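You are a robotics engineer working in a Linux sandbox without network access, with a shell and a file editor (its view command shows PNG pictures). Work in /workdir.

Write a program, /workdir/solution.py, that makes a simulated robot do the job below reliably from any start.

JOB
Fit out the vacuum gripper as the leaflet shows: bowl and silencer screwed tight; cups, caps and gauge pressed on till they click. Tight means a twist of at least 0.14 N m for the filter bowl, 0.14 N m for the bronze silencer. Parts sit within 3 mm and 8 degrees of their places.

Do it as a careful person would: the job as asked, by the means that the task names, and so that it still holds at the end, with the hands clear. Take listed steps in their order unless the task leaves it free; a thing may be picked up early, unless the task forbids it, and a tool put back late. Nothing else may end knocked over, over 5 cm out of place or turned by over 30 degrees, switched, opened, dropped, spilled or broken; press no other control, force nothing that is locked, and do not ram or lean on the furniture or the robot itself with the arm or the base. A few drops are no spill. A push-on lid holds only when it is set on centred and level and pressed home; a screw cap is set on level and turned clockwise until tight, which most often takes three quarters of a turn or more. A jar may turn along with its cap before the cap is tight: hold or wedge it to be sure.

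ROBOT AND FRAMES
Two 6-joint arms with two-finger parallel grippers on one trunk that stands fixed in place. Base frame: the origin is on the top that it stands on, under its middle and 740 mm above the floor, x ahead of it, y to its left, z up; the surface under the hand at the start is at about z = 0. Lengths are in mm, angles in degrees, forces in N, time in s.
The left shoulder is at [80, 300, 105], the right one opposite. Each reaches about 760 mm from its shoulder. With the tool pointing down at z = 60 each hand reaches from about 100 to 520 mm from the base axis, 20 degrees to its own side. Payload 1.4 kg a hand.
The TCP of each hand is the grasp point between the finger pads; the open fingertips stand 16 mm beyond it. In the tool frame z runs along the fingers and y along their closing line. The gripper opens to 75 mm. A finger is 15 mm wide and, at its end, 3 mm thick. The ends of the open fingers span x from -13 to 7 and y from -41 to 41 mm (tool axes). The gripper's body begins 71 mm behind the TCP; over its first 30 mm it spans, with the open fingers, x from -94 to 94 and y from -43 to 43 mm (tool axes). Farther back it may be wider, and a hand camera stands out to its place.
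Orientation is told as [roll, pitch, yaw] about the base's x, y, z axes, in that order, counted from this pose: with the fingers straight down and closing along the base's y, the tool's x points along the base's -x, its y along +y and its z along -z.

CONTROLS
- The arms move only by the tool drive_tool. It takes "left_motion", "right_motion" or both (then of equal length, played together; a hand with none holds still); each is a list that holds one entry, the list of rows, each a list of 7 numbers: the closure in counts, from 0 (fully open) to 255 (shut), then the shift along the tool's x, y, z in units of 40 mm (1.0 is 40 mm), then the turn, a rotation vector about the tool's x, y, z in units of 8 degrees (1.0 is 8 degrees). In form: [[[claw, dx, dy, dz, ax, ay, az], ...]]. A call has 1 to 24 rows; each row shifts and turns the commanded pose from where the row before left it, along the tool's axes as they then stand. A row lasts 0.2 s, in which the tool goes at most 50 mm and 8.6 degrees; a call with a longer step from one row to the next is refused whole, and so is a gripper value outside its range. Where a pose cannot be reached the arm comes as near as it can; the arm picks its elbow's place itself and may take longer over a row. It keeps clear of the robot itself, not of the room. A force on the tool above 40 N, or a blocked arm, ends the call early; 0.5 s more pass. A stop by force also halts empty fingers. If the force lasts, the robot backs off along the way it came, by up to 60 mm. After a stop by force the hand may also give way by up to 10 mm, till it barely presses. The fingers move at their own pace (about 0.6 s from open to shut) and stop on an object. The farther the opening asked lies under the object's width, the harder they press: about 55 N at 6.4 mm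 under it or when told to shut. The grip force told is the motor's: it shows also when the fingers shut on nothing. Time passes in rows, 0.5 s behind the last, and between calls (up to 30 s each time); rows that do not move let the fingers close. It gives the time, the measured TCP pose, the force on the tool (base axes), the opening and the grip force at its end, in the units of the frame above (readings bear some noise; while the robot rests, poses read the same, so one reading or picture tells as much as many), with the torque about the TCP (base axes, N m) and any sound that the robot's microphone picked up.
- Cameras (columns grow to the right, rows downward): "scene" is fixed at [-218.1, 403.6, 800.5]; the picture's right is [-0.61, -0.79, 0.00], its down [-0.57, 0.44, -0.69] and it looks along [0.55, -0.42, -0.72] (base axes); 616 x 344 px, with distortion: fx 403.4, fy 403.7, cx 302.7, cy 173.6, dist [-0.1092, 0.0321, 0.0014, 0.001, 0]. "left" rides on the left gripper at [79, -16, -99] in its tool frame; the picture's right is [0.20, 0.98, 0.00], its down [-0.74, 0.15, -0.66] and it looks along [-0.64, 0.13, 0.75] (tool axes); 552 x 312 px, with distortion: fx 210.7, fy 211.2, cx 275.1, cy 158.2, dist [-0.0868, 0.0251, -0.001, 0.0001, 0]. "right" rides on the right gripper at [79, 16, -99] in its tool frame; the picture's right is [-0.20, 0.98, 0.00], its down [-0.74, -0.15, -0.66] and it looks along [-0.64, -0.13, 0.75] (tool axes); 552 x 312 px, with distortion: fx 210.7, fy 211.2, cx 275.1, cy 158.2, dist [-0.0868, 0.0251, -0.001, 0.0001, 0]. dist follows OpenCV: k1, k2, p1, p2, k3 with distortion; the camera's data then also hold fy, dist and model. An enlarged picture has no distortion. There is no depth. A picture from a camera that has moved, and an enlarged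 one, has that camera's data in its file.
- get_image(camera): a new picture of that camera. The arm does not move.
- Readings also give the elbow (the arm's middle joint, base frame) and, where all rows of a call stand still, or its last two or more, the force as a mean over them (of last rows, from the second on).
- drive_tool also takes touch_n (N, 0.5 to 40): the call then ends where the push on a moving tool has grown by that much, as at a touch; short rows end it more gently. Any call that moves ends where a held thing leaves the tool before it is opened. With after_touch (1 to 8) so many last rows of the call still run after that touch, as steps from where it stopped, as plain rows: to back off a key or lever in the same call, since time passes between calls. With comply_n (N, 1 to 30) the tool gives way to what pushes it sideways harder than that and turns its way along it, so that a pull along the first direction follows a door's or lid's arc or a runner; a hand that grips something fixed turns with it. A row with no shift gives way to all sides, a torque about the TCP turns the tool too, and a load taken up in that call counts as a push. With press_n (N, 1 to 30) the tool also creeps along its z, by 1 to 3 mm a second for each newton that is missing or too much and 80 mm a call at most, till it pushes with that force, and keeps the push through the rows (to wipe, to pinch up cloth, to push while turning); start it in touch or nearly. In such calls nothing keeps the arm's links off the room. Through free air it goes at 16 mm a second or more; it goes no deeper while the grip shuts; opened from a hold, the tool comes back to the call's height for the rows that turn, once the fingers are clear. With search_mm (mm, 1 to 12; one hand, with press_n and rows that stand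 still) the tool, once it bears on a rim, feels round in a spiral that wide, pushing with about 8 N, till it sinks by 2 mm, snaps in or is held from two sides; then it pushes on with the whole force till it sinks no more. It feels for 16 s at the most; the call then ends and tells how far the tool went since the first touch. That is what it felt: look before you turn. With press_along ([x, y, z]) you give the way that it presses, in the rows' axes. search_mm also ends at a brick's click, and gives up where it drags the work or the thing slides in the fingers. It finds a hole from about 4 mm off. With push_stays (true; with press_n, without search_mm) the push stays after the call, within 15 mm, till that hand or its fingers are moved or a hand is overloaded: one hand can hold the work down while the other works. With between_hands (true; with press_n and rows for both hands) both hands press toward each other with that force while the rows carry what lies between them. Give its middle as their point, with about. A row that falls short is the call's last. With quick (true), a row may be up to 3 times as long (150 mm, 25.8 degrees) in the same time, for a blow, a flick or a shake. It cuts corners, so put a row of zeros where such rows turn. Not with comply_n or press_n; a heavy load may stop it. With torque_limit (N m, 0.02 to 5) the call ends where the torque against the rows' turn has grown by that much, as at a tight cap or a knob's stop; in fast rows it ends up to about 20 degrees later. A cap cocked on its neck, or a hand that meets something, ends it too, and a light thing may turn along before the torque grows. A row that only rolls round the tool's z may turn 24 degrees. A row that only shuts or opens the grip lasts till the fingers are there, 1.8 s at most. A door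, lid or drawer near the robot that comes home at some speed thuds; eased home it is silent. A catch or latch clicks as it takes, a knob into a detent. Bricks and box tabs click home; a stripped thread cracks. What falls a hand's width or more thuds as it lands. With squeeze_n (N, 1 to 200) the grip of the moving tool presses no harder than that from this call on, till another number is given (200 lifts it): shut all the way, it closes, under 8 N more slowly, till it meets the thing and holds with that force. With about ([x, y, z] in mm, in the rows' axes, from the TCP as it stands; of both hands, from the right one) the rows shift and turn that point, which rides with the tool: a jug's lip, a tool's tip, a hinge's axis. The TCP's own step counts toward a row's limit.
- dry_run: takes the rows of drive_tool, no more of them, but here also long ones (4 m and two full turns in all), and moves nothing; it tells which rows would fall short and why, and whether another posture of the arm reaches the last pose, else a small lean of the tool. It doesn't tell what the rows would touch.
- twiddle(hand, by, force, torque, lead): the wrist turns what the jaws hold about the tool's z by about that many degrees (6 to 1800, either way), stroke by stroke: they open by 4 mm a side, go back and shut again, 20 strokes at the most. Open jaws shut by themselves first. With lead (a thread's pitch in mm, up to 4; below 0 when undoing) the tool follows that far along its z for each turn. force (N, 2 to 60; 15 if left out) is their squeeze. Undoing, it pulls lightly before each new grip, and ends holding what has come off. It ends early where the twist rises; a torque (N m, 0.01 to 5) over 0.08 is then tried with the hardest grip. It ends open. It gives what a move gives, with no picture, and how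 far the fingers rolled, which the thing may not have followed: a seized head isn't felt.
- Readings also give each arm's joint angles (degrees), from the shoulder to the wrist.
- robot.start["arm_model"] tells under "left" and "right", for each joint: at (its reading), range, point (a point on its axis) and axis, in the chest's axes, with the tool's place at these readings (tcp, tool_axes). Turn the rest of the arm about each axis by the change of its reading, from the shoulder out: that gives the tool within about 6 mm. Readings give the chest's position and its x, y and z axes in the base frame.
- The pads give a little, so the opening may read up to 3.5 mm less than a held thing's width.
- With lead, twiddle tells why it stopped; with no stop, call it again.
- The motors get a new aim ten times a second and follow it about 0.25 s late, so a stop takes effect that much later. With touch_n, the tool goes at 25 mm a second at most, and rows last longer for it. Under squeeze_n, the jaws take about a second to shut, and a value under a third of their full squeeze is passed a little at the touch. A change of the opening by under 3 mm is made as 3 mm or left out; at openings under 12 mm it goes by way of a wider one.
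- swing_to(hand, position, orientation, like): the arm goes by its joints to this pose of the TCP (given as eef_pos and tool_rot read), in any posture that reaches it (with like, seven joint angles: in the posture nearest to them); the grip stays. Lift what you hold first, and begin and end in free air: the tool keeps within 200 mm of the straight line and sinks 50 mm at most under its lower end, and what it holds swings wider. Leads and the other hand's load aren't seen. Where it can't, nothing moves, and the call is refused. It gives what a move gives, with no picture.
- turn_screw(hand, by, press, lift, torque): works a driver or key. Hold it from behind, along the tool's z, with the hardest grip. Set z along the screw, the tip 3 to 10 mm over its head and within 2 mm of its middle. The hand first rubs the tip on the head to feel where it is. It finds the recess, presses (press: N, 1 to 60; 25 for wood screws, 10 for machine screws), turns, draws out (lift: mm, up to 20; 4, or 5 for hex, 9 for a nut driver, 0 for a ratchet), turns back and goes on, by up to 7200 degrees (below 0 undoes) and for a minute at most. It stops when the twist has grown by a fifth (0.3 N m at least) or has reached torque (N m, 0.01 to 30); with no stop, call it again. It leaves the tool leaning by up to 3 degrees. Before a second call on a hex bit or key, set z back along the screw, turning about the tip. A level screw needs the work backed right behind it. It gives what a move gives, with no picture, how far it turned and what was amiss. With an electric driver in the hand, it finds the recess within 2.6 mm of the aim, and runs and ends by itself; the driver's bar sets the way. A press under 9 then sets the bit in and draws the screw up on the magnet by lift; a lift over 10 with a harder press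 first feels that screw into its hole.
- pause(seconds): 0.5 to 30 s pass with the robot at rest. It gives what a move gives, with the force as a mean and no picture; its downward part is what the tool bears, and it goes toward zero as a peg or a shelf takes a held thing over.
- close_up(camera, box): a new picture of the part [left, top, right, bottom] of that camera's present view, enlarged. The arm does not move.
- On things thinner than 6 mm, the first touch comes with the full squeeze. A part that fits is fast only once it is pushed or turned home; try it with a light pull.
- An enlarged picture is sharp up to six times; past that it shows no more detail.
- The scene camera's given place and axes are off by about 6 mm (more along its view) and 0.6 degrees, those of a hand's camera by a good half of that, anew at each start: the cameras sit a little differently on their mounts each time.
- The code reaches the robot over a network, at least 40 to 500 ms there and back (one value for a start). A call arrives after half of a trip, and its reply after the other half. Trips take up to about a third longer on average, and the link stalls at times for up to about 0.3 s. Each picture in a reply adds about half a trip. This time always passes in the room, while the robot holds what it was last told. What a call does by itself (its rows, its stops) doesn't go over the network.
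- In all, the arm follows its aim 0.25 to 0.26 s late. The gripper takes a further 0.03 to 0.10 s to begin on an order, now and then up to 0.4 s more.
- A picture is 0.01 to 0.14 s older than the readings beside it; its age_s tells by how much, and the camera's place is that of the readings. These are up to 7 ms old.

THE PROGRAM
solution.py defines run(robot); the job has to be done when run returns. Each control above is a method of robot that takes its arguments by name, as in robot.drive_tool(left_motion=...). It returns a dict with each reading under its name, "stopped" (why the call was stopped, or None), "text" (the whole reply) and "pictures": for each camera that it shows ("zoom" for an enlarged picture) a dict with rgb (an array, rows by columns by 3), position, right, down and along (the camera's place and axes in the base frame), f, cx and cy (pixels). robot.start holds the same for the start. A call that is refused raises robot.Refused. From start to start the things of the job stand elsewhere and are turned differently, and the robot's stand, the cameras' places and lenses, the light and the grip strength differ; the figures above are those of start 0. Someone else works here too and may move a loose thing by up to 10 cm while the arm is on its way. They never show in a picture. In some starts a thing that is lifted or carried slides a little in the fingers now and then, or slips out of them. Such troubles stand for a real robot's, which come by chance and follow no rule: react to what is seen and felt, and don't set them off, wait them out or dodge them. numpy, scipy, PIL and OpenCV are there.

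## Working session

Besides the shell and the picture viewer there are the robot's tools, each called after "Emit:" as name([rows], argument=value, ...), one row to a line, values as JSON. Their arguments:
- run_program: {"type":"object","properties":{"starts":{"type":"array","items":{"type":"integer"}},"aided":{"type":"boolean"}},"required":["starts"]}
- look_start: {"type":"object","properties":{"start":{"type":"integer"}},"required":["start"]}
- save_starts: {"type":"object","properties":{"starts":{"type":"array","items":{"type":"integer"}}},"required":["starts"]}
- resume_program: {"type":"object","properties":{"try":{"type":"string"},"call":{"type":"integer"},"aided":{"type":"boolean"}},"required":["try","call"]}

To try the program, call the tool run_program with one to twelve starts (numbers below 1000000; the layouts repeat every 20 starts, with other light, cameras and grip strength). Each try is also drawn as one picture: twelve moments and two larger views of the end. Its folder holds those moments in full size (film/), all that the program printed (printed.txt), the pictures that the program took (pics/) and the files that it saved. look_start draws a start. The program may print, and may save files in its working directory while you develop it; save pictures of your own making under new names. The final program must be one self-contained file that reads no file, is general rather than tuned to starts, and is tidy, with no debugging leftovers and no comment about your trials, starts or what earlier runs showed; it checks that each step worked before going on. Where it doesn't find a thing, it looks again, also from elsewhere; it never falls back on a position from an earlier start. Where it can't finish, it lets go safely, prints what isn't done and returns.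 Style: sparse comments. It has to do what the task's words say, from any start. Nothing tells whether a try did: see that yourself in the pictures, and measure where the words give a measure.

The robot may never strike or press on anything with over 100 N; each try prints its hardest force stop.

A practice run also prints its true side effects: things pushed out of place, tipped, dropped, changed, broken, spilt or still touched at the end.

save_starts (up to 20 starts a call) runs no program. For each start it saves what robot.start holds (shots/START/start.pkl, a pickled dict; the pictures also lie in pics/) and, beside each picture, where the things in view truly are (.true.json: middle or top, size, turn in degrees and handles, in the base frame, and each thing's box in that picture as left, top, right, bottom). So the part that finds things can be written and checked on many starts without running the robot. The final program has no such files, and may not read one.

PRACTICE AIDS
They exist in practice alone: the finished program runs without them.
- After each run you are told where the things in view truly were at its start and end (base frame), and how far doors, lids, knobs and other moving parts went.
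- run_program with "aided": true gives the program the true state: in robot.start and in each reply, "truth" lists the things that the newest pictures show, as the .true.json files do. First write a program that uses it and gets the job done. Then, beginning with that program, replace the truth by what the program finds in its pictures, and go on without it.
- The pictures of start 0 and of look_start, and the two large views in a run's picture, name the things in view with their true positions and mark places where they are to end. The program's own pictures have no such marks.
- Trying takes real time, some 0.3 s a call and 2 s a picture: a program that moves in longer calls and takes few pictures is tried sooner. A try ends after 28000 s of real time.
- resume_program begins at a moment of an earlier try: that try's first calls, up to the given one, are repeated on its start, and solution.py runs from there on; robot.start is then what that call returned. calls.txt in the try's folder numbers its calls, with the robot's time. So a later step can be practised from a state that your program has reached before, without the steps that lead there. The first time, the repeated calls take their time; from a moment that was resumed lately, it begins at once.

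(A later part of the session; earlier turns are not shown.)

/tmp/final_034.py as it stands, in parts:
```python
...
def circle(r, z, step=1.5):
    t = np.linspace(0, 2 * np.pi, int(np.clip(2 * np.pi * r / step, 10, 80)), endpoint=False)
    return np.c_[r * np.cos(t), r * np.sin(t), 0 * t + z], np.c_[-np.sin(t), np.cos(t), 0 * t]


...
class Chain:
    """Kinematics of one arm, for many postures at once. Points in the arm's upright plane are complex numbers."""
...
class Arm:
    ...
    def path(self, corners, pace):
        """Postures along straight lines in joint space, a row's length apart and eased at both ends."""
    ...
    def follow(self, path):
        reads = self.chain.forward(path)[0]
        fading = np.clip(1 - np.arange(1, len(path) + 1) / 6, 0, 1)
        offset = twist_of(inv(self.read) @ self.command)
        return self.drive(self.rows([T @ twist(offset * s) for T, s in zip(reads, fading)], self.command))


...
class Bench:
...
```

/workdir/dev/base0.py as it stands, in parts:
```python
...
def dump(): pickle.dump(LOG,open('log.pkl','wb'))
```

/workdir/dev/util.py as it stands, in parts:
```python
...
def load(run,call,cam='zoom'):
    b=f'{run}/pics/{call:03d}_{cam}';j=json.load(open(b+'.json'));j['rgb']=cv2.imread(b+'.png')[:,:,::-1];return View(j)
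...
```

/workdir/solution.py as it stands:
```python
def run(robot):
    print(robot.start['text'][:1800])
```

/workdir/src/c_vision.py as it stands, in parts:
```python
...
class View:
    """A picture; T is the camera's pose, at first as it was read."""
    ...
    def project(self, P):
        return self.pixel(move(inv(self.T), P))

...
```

Emit:
resume_program(try="034_start125", call=148)

```text
start 125: the program ran to its end; ended at 220 s after 0 calls; force stops 0; side effects: none; picture: runs/035_start125/film.png
truly, at the start (base frame, mm): spacer sleeve middle [256.0, 188.0, 13.0], turned 66.0 degrees; spacer sleeve middle [165.0, 193.0, 13.0], turned 135.0 degrees; spacer sleeve middle [481.0, -21.0, 13.0], turned 159.0 degrees; spacer sleeve middle [264.0, 296.0, 13.0], turned -62.0 degrees; filter element middle [128.0, -200.0, 13.0], turned -167.0 degrees; ejector cartridge middle [403.0, -367.0, 22.0], turned 170.0 degrees; suction cup middle [196.0, -28.0, 18.0], turned 124.0 degrees; suction cup middle [317.0, 181.0, 18.0], turned -138.0 degrees; suction cup middle [439.0, 360.0, 18.0], turned 140.0 degrees; suction cup middle [492.0, 141.0, 18.0], turned -140.0 degrees; blanking cap middle [429.0, -459.0, 9.0], turned 15.0 degrees; blanking cap middle [308.0, -148.0, 9.0], turned 23.0 degrees; filter bowl middle [342.0, -211.0, 22.0], turned 87.0 degrees; bronze silencer middle [271.0, -272.0, 16.0], turned 117.0 degrees; vacuum gauge middle [442.0, -293.0, 38.0], turned -103.0 degrees; parts stand middle [447.0, -269.0, 17.0], turned -103.0 degrees
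truly, at the end (base frame, mm): spacer sleeve middle [256.0, 188.0, 13.0], turned 66.0 degrees; spacer sleeve middle [165.0, 193.0, 13.0], turned 135.0 degrees; spacer sleeve middle [481.0, -21.0, 13.0], turned 159.0 degrees; spacer sleeve middle [264.0, 296.0, 13.0], turned -62.0 degrees; ejector cartridge middle [403.0, -367.0, 22.0], turned 170.0 degrees; suction cup middle [196.0, -28.0, 18.0], turned 124.0 degrees; suction cup middle [317.0, 181.0, 18.0], turned -138.0 degrees; suction cup middle [439.0, 360.0, 18.0], turned 140.0 degrees; suction cup middle [492.0, 141.0, 18.0], turned -140.0 degrees; blanking cap middle [414.0, 0.0, 59.0], turned 73.0 degrees; blanking cap middle [356.0, 0.0, 59.0], turned 50.0 degrees; filter bowl middle [342.0, -211.0, 22.0], turned 87.0 degrees; bronze silencer middle [271.0, -272.0, 16.0], turned 117.0 degrees; vacuum gauge middle [442.0, -293.0, 38.0], turned -103.0 degrees; parts stand middle [447.0, -269.0, 17.0], turned -103.0 degrees
time_s: 219.6
left_eef_pos: [134.8, -186.7, 53.5]
left_tool_rot: [1.6, -18.7, -29.6]
left_wrist_force: [0.9, 0.7, 2.3]
left_torque: [0.16, 0.03, -0.02]
left_width: 43.9
left_grip_force: 0.1
left_joint angles: [82.7, 50.9, 0.0, 46.8, 72.1, 105.9, 51.9]
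left_elbow: [89.0, 77.0, 272.0]
left hand out of reach, approached as far as the arm can: row 4 (row 4: the arm would meet the robot's body; short by 5.0 mm and 0.0 degrees)
right_eef_pos: [269.6, -508.0, 220.0]
right_tool_rot: [-0.2, -24.9, -44.7]
right_wrist_force: [0.0, -0.8, 0.4]
right_torque: [0.04, -0.02, 0.0]
right_width: 29.0
right_grip_force: 0.1
right_joint angles: [-44.7, -4.8, 0.0, 88.0, 71.9, 90.3, 0.0]
right_elbow: [58.0, -298.0, 368.0]
left joints allow a turn about the tool's z of: [0.0, -60.0]
the left forearm leant on something, up to 12 N
chest position: [0.0, -0.0, 105.0]
chest axes: [[1.0, 0.0, 0.0], [0.0, 1.0, 0.0], [0.0, 0.0, 1.0]]
```

Emit:
resume_program(try="034_start125", call=380)

```text
start 125: the program ran to its end; ended at 572 s after 0 calls; force stops 0; side effects: none; picture: runs/036_start125/film.png
truly, at the start (base frame, mm): spacer sleeve middle [256.0, 188.0, 13.0], turned 66.0 degrees; spacer sleeve middle [165.0, 193.0, 13.0], turned 135.0 degrees; spacer sleeve middle [481.0, -21.0, 13.0], turned 159.0 degrees; spacer sleeve middle [264.0, 296.0, 13.0], turned -62.0 degrees; filter element middle [128.0, -200.0, 13.0], turned -167.0 degrees; ejector cartridge middle [403.0, -367.0, 22.0], turned 170.0 degrees; suction cup middle [196.0, -28.0, 18.0], turned 124.0 degrees; suction cup middle [317.0, 181.0, 18.0], turned -138.0 degrees; suction cup middle [439.0, 360.0, 18.0], turned 140.0 degrees; suction cup middle [492.0, 141.0, 18.0], turned -140.0 degrees; blanking cap middle [429.0, -459.0, 9.0], turned 15.0 degrees; blanking cap middle [308.0, -148.0, 9.0], turned 23.0 degrees; filter bowl middle [342.0, -211.0, 22.0], turned 87.0 degrees; bronze silencer middle [271.0, -272.0, 16.0], turned 117.0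 degrees; vacuum gauge middle [442.0, -293.0, 38.0], turned -103.0 degrees; parts stand middle [447.0, -269.0, 17.0], turned -103.0 degrees
truly, at the end (base frame, mm): spacer sleeve middle [256.0, 188.0, 13.0], turned 66.0 degrees; spacer sleeve middle [165.0, 193.0, 13.0], turned 135.0 degrees; spacer sleeve middle [481.0, -21.0, 13.0], turned 159.0 degrees; spacer sleeve middle [264.0, 296.0, 13.0], turned -62.0 degrees; filter element middle [384.0, 118.0, 69.0], turned -51.0 degrees; ejector cartridge middle [413.0, -115.0, 50.0], turned -152.0 degrees; suction cup middle [196.0, -28.0, 18.0], turned 124.0 degrees; suction cup middle [317.0, 181.0, 18.0], turned -138.0 degrees; suction cup middle [439.0, 360.0, 18.0], turned 140.0 degrees; suction cup middle [492.0, 141.0, 18.0], turned -140.0 degrees; blanking cap middle [414.0, 0.0, 59.0], turned 73.0 degrees; blanking cap middle [356.0, 0.0, 59.0], turned 50.0 degrees; filter bowl middle [385.0, 118.0, 68.0], turned -146.0 degrees; bronze silencer middle [401.0, -290.0, 18.0], turned -9.0 degrees; vacuum gauge middle [442.0, -293.0, 38.0], turned -103.0 degrees; parts stand middle [447.0, -269.0, 17.0], turned -103.0 degrees
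time_s: 572.2
left_eef_pos: [260.8, 507.2, 222.4]
left_tool_rot: [0.2, -24.7, 46.0]
left_wrist_force: [0.9, 0.0, 0.4]
left_torque: [0.03, 0.03, 0.02]
left_width: 54.1
left_grip_force: 0.1
left_joint angles: [-45.8, -5.8, 0.0, 88.2, 72.9, 90.3, 0.2]
left_elbow: [55.0, 295.0, 368.0]
right_eef_pos: [366.7, -310.9, 135.3]
right_tool_rot: [-17.4, 9.7, 87.4]
right_wrist_force: [1.4, 1.0, 0.3]
right_torque: [0.0, 0.02, -0.03]
right_width: 0.0
right_grip_force: 34.6
right_joint angles: [13.3, -5.1, 0.0, 111.6, 59.0, 103.7, -77.3]
right_elbow: [57.0, -301.0, 368.0]
right joints allow a turn about the tool's z of: [210.0, -40.0]
chest position: [0.0, -0.0, 105.0]
chest axes: [[1.0, 0.0, 0.0], [0.0, 1.0, 0.0], [0.0, 0.0, 1.0]]
stopped in row 7 (right hand): the held thing left the tool; the commanded pose is now the measured one
```

View /tmp/m.png

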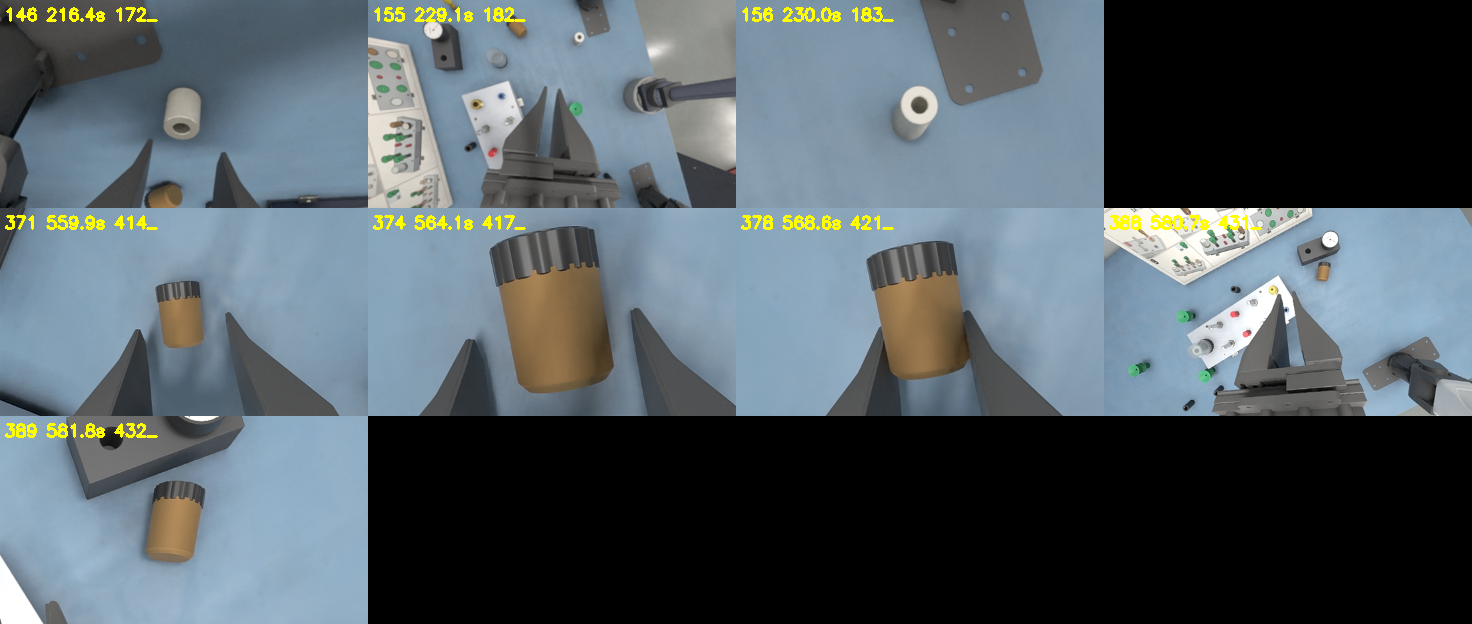

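```bash
cd /workdir; cp /tmp/final_034.py solution.py; grep -H -i 'leant\|leaned\|struck\|knock' runs/*/log.txt | cut -c1-330 | head -40; echo; cat runs/*/log.txt | grep -o 'drive_tool: .*' | sed 's/[-0-9.]\+/N/g' | cut -c1-170 | sort | uniq -c | sort -rn | head -50
```

```text
    817 drive_tool: stops so far: N, the hardest at N N
    559 drive_tool: head pan, tilt: [N, N]
    304 drive_tool: heard: snap
     47 drive_tool: stopped in row N (right hand): the torque grew by the amount asked; the commanded pose is now the measured one
     42 drive_tool: stopped in row N (right hand): the held thing left the tool; the commanded pose is now the measured one
     37 drive_tool: stopped in row N (left hand): the torque grew by the amount asked; the commanded pose is now the measured one
     34 drive_tool: stopped in row N (left hand): the held thing left the tool; the commanded pose is now the measured one
     10 drive_tool: left hand out of reach, approached as far as the arm can: row N (row N: the arm would meet the robot's body; short by N mm and N degrees)
      9 drive_tool: stops so far: N, the hardest at N N | stopped in row N (left hand): the held thing left the tool; the commanded pose is now the measured one
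      8 drive_tool: heard: thud
      7 drive_tool: head pan, tilt: [N, N] | heard: snap
      5 drive_tool: heard: snap | stops so far: N, the hardest at N N
      4 drive_tool: stops so far: N, the hardest at N N | stopped in row N (right hand): the held thing left the tool; the commanded pose is now the measured one
      4 drive_tool: right hand out of reach, approached as far as the arm can: row N (row N: the arm would meet the robot's body; short by N mm and N degrees)
      3 drive_tool: heard: pop
      2 drive_tool: stops so far: N, the hardest at N N | stopped in row N (left hand): the force on the tool passed its limit at N N (the readings are from after the stop); the 
      2 drive_tool: head pan, tilt: [N, N] | stopped in row N (right hand): the torque grew by the amount asked; the commanded pose is now the measured one
```

```bash
cd /workdir; ls runs/035_start125/film; python3 - <<'P'
import cv2,glob,numpy as np
f=sorted(glob.glob('runs/035_start125/film/*.png'))[-1]
im=cv2.imread(f);print(im.shape)
im=(255*(im/255)**.7).astype(np.uint8)
cv2.imwrite('/tmp/m.png',cv2.resize(im,None,fx=2,fy=2,interpolation=cv2.INTER_CUBIC))
P
```

```text
00_0s.png
01_17s.png
02_37s.png
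03_54s.png
04_70s.png
05_87s.png
06_112s.png
07_125s.png
08_148s.png
09_165s.png
10_196s.png
11_220s.png
(400, 640, 3)
```

View /tmp/m.png

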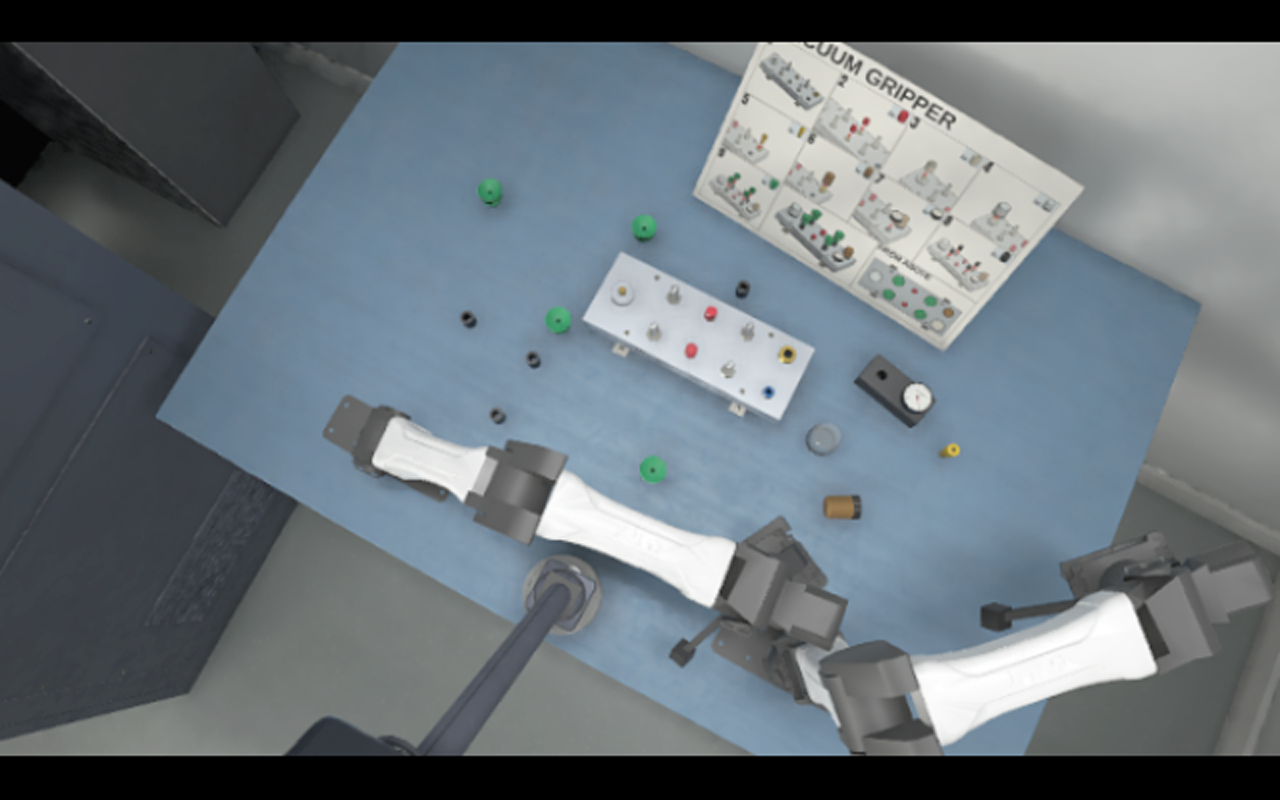

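```bash
cd /workdir; cat > dev/t62.py <<'P'
import pickle,glob,sys,numpy as np
sys.path.insert(0,'/workdir');import importlib.util
s=importlib.util.spec_from_file_location('m','/tmp/final_034.py');m=importlib.util.module_from_spec(s);s.loader.exec_module(m)
np.set_printoptions(suppress=True,precision=0,linewidth=200)
st=pickle.load(open(sorted(glob.glob('shots/*/start.pkl'))[0],'rb'))
ch={sd:m.Chain(st['arm_model'][sd],np.array(st['chest position'])) for sd in('left','right')}
def joints(c,q):
    a=np.radians(c.signs*(q-c.zero));p=np.cumsum(a[1:4]);links=np.array([c.upper,c.fore,c.hand])*np.exp(-1j*p)
    pts=c.shoulder+np.r_[0,np.cumsum(links)]
    return c.base+np.c_[pts.real*np.cos(a[0]),pts.real*np.sin(a[0]),pts.imag]
c=ch['left'];print(c.base,c.shoulder,c.upper,c.fore,c.hand,c.wrist,c.limits)
q=np.array([82.7,50.9,46.8,72.1,105.9,51.9]);J=joints(c,q);print(J, np.linalg.norm((J-ch['right'].base)[:,:2],axis=1))
print('parked',joints(ch['right'],m.PARKED))
rows=[];n=0
for f in sorted(glob.glob('runs/*/log.pkl')):
    L=pickle.load(open(f,'rb'));best=(999,)
    for i,(name,k,r) in enumerate(L):
        if 'leant' in r['text']: print('LEANT',f,i)
        for sd,o in(('left','right'),('right','left')):
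            if sd+'_joint angles' in r:
                q=np.array(r[sd+'_joint angles'])[[0,1,3,4,5,6]];J=joints(ch[sd],q)
                d=np.linalg.norm((J-ch[o].base)[:,:2],axis=1)[2:]
                if d.min()<best[0]: best=(d.min(),f[5:17],i,sd,d,q,J[3],r[sd+'_eef_pos'],'meet' in r['text'])
    if len(best)>1: rows.append(best)
rows.sort(key=lambda r:r[0])
print(len(rows))
for r in rows[:22]: print(*r[1:])
P
python3 dev/t62.py; grep -H "would meet" runs/*/log.txt | grep drive_tool | cut -c1-60,130-260
```

```text
[ 60. 300.   0.] (20.000892448947624+105j) 264.0327578550055 252.28192558065962 (-0.05615674353976963-74.01077479924089j) [ -44.   -0. -166.] [[-148.  173.]
 [ -88.  118.]
 [   2.  175.]
 [ -88.   88.]
 [   2.  178.]
 [-118.  118.]]
[[  63.  280.  105.]
 [  89.   77.  272.]
 [ 120. -172.  298.]
 [ 122. -185.  225.]] [580. 378. 142. 131.]
parked [[  74. -314.  105.]
 [  58. -298.  368.]
 [ 225. -465.  457.]
 [ 247. -487.  390.]]
runs/020_start41/log.txt:      [92] drive_tool: right hand owould meet the robot's body; short by 5.0 mm and 0.0 degrees)
runs/020_start41/log.txt:      [588] drive_tool: left hand owould meet the robot's body; short by 4.0 mm and 0.0 degrees)
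runs/020_start41/log.txt:      [676] drive_tool: left hand owould meet the robot's body; short by 4.0 mm and 0.0 degrees)
runs/020_start41/log.txt:      [689] drive_tool: left hand owould meet the robot's body; short by 4.0 mm and 0.0 degrees)
runs/020_start41/log.txt:      [702] drive_tool: left hand owould meet the robot's body; short by 4.0 mm and 0.0 degrees)
runs/020_start41/log.txt:      [715] drive_tool: left hand owould meet the robot's body; short by 5.0 mm and 0.0 degrees)
runs/020_start41/log.txt:      [728] drive_tool: left hand owould meet the robot's body; short by 5.0 mm and 0.0 degrees)
runs/020_start41/log.txt:      [741] drive_tool: left hand owould meet the robot's body; short by 5.0 mm and 0.0 degrees)
runs/020_start41/log.txt:      [754] drive_tool: left hand owould meet the robot's body; short by 4.0 mm and 0.0 degrees)
runs/020_start41/log.txt:      [767] drive_tool: left hand owould meet the robot's body; short by 5.0 mm and 0.0 degrees)
runs/026_start76/log.txt:      [308] drive_tool: right hand  would meet the robot's body; short by 4.0 mm and 0.0 degrees)
runs/028_start99/log.txt:      [998] drive_tool: right hand  would meet the robot's body; short by 4.0 mm and 0.0 degrees)
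runs/029_start105/log.txt:      [160] drive_tool: left hand  would meet the robot's body; short by 5.0 mm and 1.0 degrees)
runs/030_start119/log.txt:      [708] drive_tool: right handm would meet the robot's body; short by 3.0 mm and 0.0 degrees)Traceback (most recent call last):
  File "/workdir/dev/t62.py", line 17, in <module>
    for i,(name,k,r) in enumerate(L):
          ^^^^^^^^^^
ValueError: too many values to unpack (expected 3)
```

```bash
cd /workdir; sed -i 's/for i,(name,k,r) in enumerate(L):/for i,e in enumerate(L):\n        r=next((x for x in e if isinstance(x,dict) and "text" in x),{"text":""})/' dev/t62.py; python3 dev/t62.py | tail -25; python3 - <<'P'
import pickle,glob
for run,n in [('026_start76',308),('028_start99',998),('029_start105',160),('030_start119',708),('020_start41',92),('020_start41',588)]:
    L=pickle.load(open(f'/workdir/runs/{run}/log.pkl','rb'));r=L[n-1][2]
    sd='left' if 'left hand out' in r['text'] else 'right'
    print(run,sd,r[sd+'_eef_pos'],r[sd+'_tool_rot'],r[sd+'_joint angles'])
P
```

```text
 [ 225. -465.  457.]
 [ 247. -487.  390.]]
91
030_start119 706 right [144. 133.] [82. 51. 43. 76. 98. 30.] [125. 183. 239.] [125.2, 175.9, 68.1] False
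028_start105 152 left [143. 133.] [ 83.  51.  45.  75. 106.  52.] [ 123. -182.  234.] [134.2, -181.4, 62.3] False
029_start105 155 left [147. 134.] [ 82.  49.  50.  68. 103.  41.] [ 124. -183.  227.] [134.5, -185.8, 56.1] False
028_start99/ 1001 right [144. 134.] [82. 54. 32. 83. 98. 30.] [126. 184. 261.] [127.5, 176.6, 89.0] False
021_start65/ 651 right [148. 135.] [ 81.  54.  38.  74. 100.  38.] [142. 192. 240.] [143.7, 199.3, 68.5] False
026_start79/ 923 right [151. 139.] [83. 48. 46. 75. 98. 30.] [122. 175. 251.] [123.7, 168.5, 79.2] False
029_start101 1068 right [154. 141.] [  83.   46.   65.   58.  146. -105.] [117. 171. 188.] [280.4, 173.5, 135.5] False
030_start113 809 right [159. 145.] [ 80.  50.  44.  71. 104.  29.] [146. 183. 245.] [167.5, 184.2, 74.1] False
031_start113 528 right [158. 146.] [ 79.  52.  52.  61. 104.  30.] [155. 190. 197.] [175.7, 192.5, 26.2] False
032_start113 199 right [158. 146.] [ 79.  52.  52.  62. 104.  30.] [156. 190. 195.] [176.8, 189.7, 24.8] False
021_start73/ 799 right [159. 147.] [ 79.  52.  43.  70. 104.  30.] [154. 187. 233.] [173.4, 188.8, 62.3] False
020_start59/ 720 right [170. 153.] [ 81.  42.  62.  60.  80. -28.] [131. 165. 228.] [126.0, 174.6, 56.6] False
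021_start71/ 402 left [169. 161.] [ 77.  57.  33.  79.  65. -61.] [ 174. -186.  239.] [140.9, -205.4, 71.5] False
021_start60/ 555 right [191. 184.] [74. 55. 38. 74. 88.  4.] [200. 180. 230.] [189.7, 175.4, 57.9] False
031_start120 119 right [190. 184.] [74. 55. 44. 69. 88.  4.] [202. 183. 202.] [191.9, 176.8, 29.8] False
030_start120 468 right [192. 185.] [74. 54. 40. 74. 88.  4.] [200. 179. 229.] [189.9, 174.1, 57.1] False
021_start66/ 676 right [194. 187.] [73. 54. 47. 67. 89.  4.] [203. 179. 203.] [196.1, 173.8, 31.5] False
026_start86/ 510 right [195. 188.] [73. 54. 48. 67. 89.  4.] [204. 178. 199.] [195.4, 171.4, 27.7] False
026_start81/ 356 left [192. 192.] [ 91.  36.  90.  55. 133. -85.] [  55. -108.  154.] [199.7, -105.7, 60.9] False
031_start117 103 right [204. 194.] [72. 55. 39. 62. 91.  1.] [219. 190. 228.] [229.4, 213.5, 58.6] False
020_start41/ 262 left [196. 194.] [ 84.  32.  75.  72.  90. -15.] [ 105. -111.  239.] [110.3, -70.4, 72.2] False
030_start121 355 left [198. 198.] [ 92.  33.  90.  58. 135. -85.] [  42. -102.  169.] [191.0, -103.8, 81.9] False
026_start76 right [200.2, -413.0, 60.9] [-4.0, -48.5, 15.6] [-70.4, -33.4, 0.0, 148.4, 54.7, 42.2, -79.6]
028_start99 right [127.0, 174.3, 45.9] [-2.1, -12.7, 51.1] [82.2, 50.4, 0.0, 49.5, 70.3, 98.3, 30.5]
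029_start105 left [139.1, -186.3, 39.2] [1.4, -19.2, -39.8] [82.1, 47.9, 0.0, 55.8, 62.8, 103.8, 40.9]
030_start119 right [129.3, 175.9, 44.7] [-2.0, -12.8, 51.1] [82.0, 50.9, 0.0, 48.7, 70.4, 98.3, 30.4]
020_start41 right [215.2, -217.9, 34.5] [-1.4, -12.7, 20.1] [28.9, -21.1, 0.0, 141.6, 47.1, 93.3, 8.6]
020_start41 left [181.7, 369.7, 32.2] [0.0, -8.6, -8.5] [-25.6, -26.5, 0.0, 145.1, 54.2, 85.1, -33.8]
```

```bash
cd /workdir; cat src/[a-z]_*.py > solution.py; cat >> solution.py <<'P'


def run(robot):
    import pickle
    r = robot.get_image(camera='scene')
    v = View(r['pictures']['scene'])
    u = v.project(np.array([110., -230, 230]))
    box = [int(u[0] - 70), int(min(u[1] - 40, 344 - 80)), int(u[0] + 70), int(min(u[1] - 40, 344 - 80) + 79)]
    z = robot.close_up(camera='scene', box=box)
    pickle.dump((r, z), open('shot.pkl', 'wb'))
    print(box, robot.pause(seconds=1)['text'])
P
```

```text
(no output)
```

Emit:
resume_program(try="034_start125", call=148)

```text
start 125: the program ran to its end; ended at 222 s after 3 calls; force stops 0; side effects: none; picture: runs/037_start125/film.png
truly, at the start (base frame, mm): spacer sleeve middle [256.0, 188.0, 13.0], turned 66.0 degrees; spacer sleeve middle [165.0, 193.0, 13.0], turned 135.0 degrees; spacer sleeve middle [481.0, -21.0, 13.0], turned 159.0 degrees; spacer sleeve middle [264.0, 296.0, 13.0], turned -62.0 degrees; filter element middle [128.0, -200.0, 13.0], turned -167.0 degrees; ejector cartridge middle [403.0, -367.0, 22.0], turned 170.0 degrees; suction cup middle [196.0, -28.0, 18.0], turned 124.0 degrees; suction cup middle [317.0, 181.0, 18.0], turned -138.0 degrees; suction cup middle [439.0, 360.0, 18.0], turned 140.0 degrees; suction cup middle [492.0, 141.0, 18.0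], turned -140.0 degrees; blanking cap middle [429.0, -459.0, 9.0], turned 15.0 degrees; blanking cap middle [308.0, -148.0, 9.0], turned 23.0 degrees; filter bowl middle [342.0, -211.0, 22.0], turned 87.0 degrees; bronze silencer middle [271.0, -272.0, 16.0], turned 117.0 degrees; vacuum gauge middle [442.0, -293.0, 38.0], turned -103.0 degrees; parts stand middle [447.0, -269.0, 17.0], turned -103.0 degrees
truly, at the end (base frame, mm): spacer sleeve middle [256.0, 188.0, 13.0], turned 66.0 degrees; spacer sleeve middle [165.0, 193.0, 13.0], turned 135.0 degrees; spacer sleeve middle [481.0, -21.0, 13.0], turned 159.0 degrees; spacer sleeve middle [264.0, 296.0, 13.0], turned -62.0 degrees; filter element middle [128.0, -200.0, 13.0], turned -167.0 degrees; ejector cartridge middle [403.0, -367.0, 22.0], turned 170.0 degrees; suction cup middle [196.0, -28.0, 18.0], turned 124.0 degrees; suction cup middle [317.0, 181.0, 18.0], turned -138.0 degrees; suction cup middle [439.0, 360.0, 18.0], turned 140.0 degrees; suction cup middle [492.0, 141.0, 18.0], turned -140.0 degrees; blanking cap middle [414.0, 0.0, 59.0], turned 73.0 degrees; blanking cap middle [356.0, 0.0, 59.0], turned 50.0 degrees; filter bowl middle [342.0, -211.0, 22.0], turned 87.0 degrees; bronze silencer middle [271.0, -272.0, 16.0], turned 117.0 degrees; vacuum gauge middle [442.0, -293.0, 38.0], turned -103.0 degrees; parts stand middle [447.0, -269.0, 17.0], turned -103.0 degrees
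[313, 242, 453, 321] time_s: 221.5
left_eef_pos: [134.9, -186.8, 53.4]
left_tool_rot: [1.6, -18.8, -29.6]
left_wrist_force: [2.0, 0.8, 2.2]
left_mean force: [0.6, 1.0, 2.2]
left_torque: [0.13, 0.04, -0.01]
left_width: 43.9
left_grip_force: 0.1
left_joint angles: [82.7, 50.9, 0.0, 46.8, 72.1, 105.9, 51.9]
left_elbow: [89.0, 77.0, 272.0]
right_eef_pos: [269.6, -508.0, 220.0]
right_tool_rot: [-0.2, -24.9, -44.7]
right_wrist_force: [0.2, 0.2, 1.3]
right_mean force: [0.75, -0.3, 0.67]
right_torque: [0.01, 0.03, -0.01]
right_width: 29.0
right_grip_force: 0.1
right_joint angles: [-44.7, -4.8, 0.0, 88.1, 71.9, 90.3, 0.0]
right_elbow: [58.0, -298.0, 368.0]
the left forearm leant on something, up to 5 N
chest position: [0.0, -0.0, 105.0]
chest axes: [[1.0, 0.0, 0.0], [0.0, 1.0, 0.0], [0.0, 0.0, 1.0]]
```

```bash
cd /workdir; cat > dev/t63.py <<'P'
import pickle,glob,sys,numpy as np,cv2,importlib.util
s=importlib.util.spec_from_file_location('m','/tmp/final_034.py');m=importlib.util.module_from_spec(s);s.loader.exec_module(m)
st=pickle.load(open(sorted(glob.glob('shots/*/start.pkl'))[0],'rb'))
ch={sd:m.Chain(st['arm_model'][sd],np.array(st['chest position'])) for sd in('left','right')}
def joints(c,q):
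    a=np.radians(c.signs*(q-c.zero));p=np.cumsum(a[1:4]);links=np.array([c.upper,c.fore,c.hand])*np.exp(-1j*p)
    pts=c.shoulder+np.r_[0,np.cumsum(links)]
    out=1j*links[2]/abs(links[2]);pts=np.r_[pts,pts[3]+out*50,pts[3]+out*100]
    return c.base+np.c_[pts.real*np.cos(a[0]),pts.real*np.sin(a[0]),pts.imag]
r,z=pickle.load(open('runs/037_start125/shot.pkl','rb'))
v=m.View(z['pictures']['zoom']);im=(255*(v.rgb[:,:,::-1]/255)**.55).astype(np.uint8).copy();im=cv2.resize(im,None,fx=2,fy=2)
for sd,c in(('left',(0,255,255)),('right',(255,0,255))):
    J=joints(ch[sd],np.array(r[sd+'_joint angles'])[[0,1,3,4,5,6]]);u=(v.project(J)*2).astype(int);print(J.round())
    cv2.polylines(im,[u],False,c,1)
    for p in u: cv2.circle(im,tuple(map(int,p)),4,c,-1)
cv2.imwrite('/tmp/m.png',im)
P
python3 dev/t63.py
cat src/[a-z]_*.py > solution.py; cat >> solution.py <<'P'


def run(robot):
    import pickle
    st = pickle.load(open('/workdir/shots/0/start.pkl', 'rb'))
    now = robot.start
    robot.start = {**st, **{k: v for k, v in now.items() if k != 'pictures'}}
    b = Bench(robot)
    left, right = b.arms
    tell = lambda tag: print(tag, [l for l in robot.pause(seconds=1)['text'].split('\n') if 'leant' in l or 'right_joint a' in l or 'left_eef' in l])
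    tell('before')
    for goal in ([-50, 5, 88, 72, 90, 0], [-55, 15, 80, 72, 90, 0]):
        right.opening = 29
        right.follow(right.path([right.q, np.array(goal, float)], 15.))
        tell('after')
P
ls shots
```

```text
0
1
10
11
12
13
14
15
16
17
18
19
2
3
4
5
6
7
8
9Traceback (most recent call last):
  File "/workdir/dev/t63.py", line 13, in <module>
    J=joints(ch[sd],np.array(r[sd+'_joint angles'])[[0,1,3,4,5,6]]);u=(v.project(J)*2).astype(int);print(J.round())
                             ~^^^^^^^^^^^^^^^^^^^^
KeyError: 'left_joint angles'
```

View /tmp/m.png

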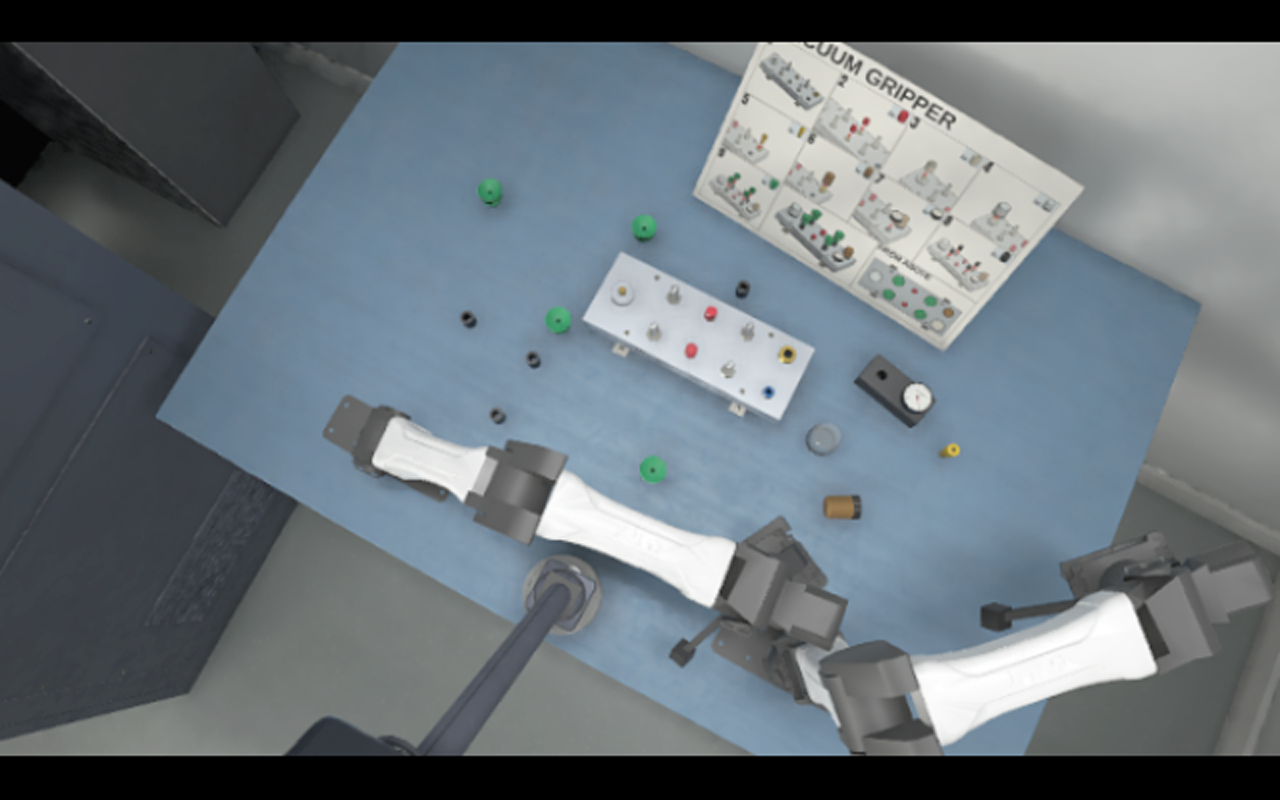

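```bash
cd /workdir; sed -i "s/np.array(r\[sd+'_joint angles'\])\[\[0,1,3,4,5,6\]\]/np.array({'left':[82.7,50.9,46.8,72.1,105.9,51.9],'right':[-44.7,-4.8,88.1,71.9,90.3,0]}[sd])/" dev/t63.py; python3 dev/t63.py
```

```text
[[  63.  280.  105.]
 [  89.   77.  272.]
 [ 120. -172.  298.]
 [ 122. -185.  225.]
 [ 128. -234.  234.]
 [ 135. -282.  243.]]
[[  74. -314.  105.]
 [  58. -299.  368.]
 [ 226. -465.  456.]
 [ 249. -487.  389.]
 [ 281. -519.  410.]
 [ 313. -551.  431.]]
```

Emit:
resume_program(try="034_start125", call=148)

```text
start 125: the program ran to its end; ended at 228 s after 5 calls; force stops 0; side effects: none; picture: runs/038_start125/film.png
truly, at the start (base frame, mm): spacer sleeve middle [256.0, 188.0, 13.0], turned 66.0 degrees; spacer sleeve middle [165.0, 193.0, 13.0], turned 135.0 degrees; spacer sleeve middle [481.0, -21.0, 13.0], turned 159.0 degrees; spacer sleeve middle [264.0, 296.0, 13.0], turned -62.0 degrees; filter element middle [128.0, -200.0, 13.0], turned -167.0 degrees; ejector cartridge middle [403.0, -367.0, 22.0], turned 170.0 degrees; suction cup middle [196.0, -28.0, 18.0], turned 124.0 degrees; suction cup middle [317.0, 181.0, 18.0], turned -138.0 degrees; suction cup middle [439.0, 360.0, 18.0], turned 140.0 degrees; suction cup middle [492.0, 141.0, 18.0], turned -140.0 degrees; blanking cap middle [429.0, -459.0, 9.0], turned 15.0 degrees; blanking cap middle [308.0, -148.0, 9.0], turned 23.0 degrees; filter bowl middle [342.0, -211.0, 22.0], turned 87.0 degrees; bronze silencer middle [271.0, -272.0, 16.0], turned 117.0 degrees; vacuum gauge middle [442.0, -293.0, 38.0], turned -103.0 degrees; parts stand middle [447.0, -269.0, 17.0], turned -103.0 degrees
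truly, at the end (base frame, mm): spacer sleeve middle [256.0, 188.0, 13.0], turned 66.0 degrees; spacer sleeve middle [165.0, 193.0, 13.0], turned 135.0 degrees; spacer sleeve middle [481.0, -21.0, 13.0], turned 159.0 degrees; spacer sleeve middle [264.0, 296.0, 13.0], turned -62.0 degrees; filter element middle [128.0, -200.0, 13.0], turned -167.0 degrees; ejector cartridge middle [403.0, -367.0, 22.0], turned 170.0 degrees; suction cup middle [196.0, -28.0, 18.0], turned 124.0 degrees; suction cup middle [317.0, 181.0, 18.0], turned -138.0 degrees; suction cup middle [439.0, 360.0, 18.0], turned 140.0 degrees; suction cup middle [492.0, 141.0, 18.0], turned -140.0 degrees; blanking cap middle [414.0, 0.0, 59.0], turned 73.0 degrees; blanking cap middle [356.0, 0.0, 59.0], turned 50.0 degrees; filter bowl middle [342.0, -211.0, 22.0], turned 87.0 degrees; bronze silencer middle [271.0, -272.0, 16.0], turned 117.0 degrees; vacuum gauge middle [442.0, -293.0, 38.0], turned -103.0 degrees; parts stand middle [447.0, -269.0, 17.0], turned -103.0 degrees
before ['left_eef_pos: [134.9, -186.8, 53.4]', 'right_joint angles: [-44.7, -4.8, 0.0, 88.1, 71.9, 90.3, 0.0]', 'the left forearm leant on something, up to 5 N']
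after ['left_eef_pos: [132.7, -189.5, 49.9]', 'right_joint angles: [-49.9, 4.6, 0.0, 88.4, 72.0, 90.1, 0.0]']
after ['left_eef_pos: [132.6, -189.6, 49.6]', 'right_joint angles: [-55.0, 14.4, 0.0, 80.4, 71.9, 90.1, -0.1]']
```

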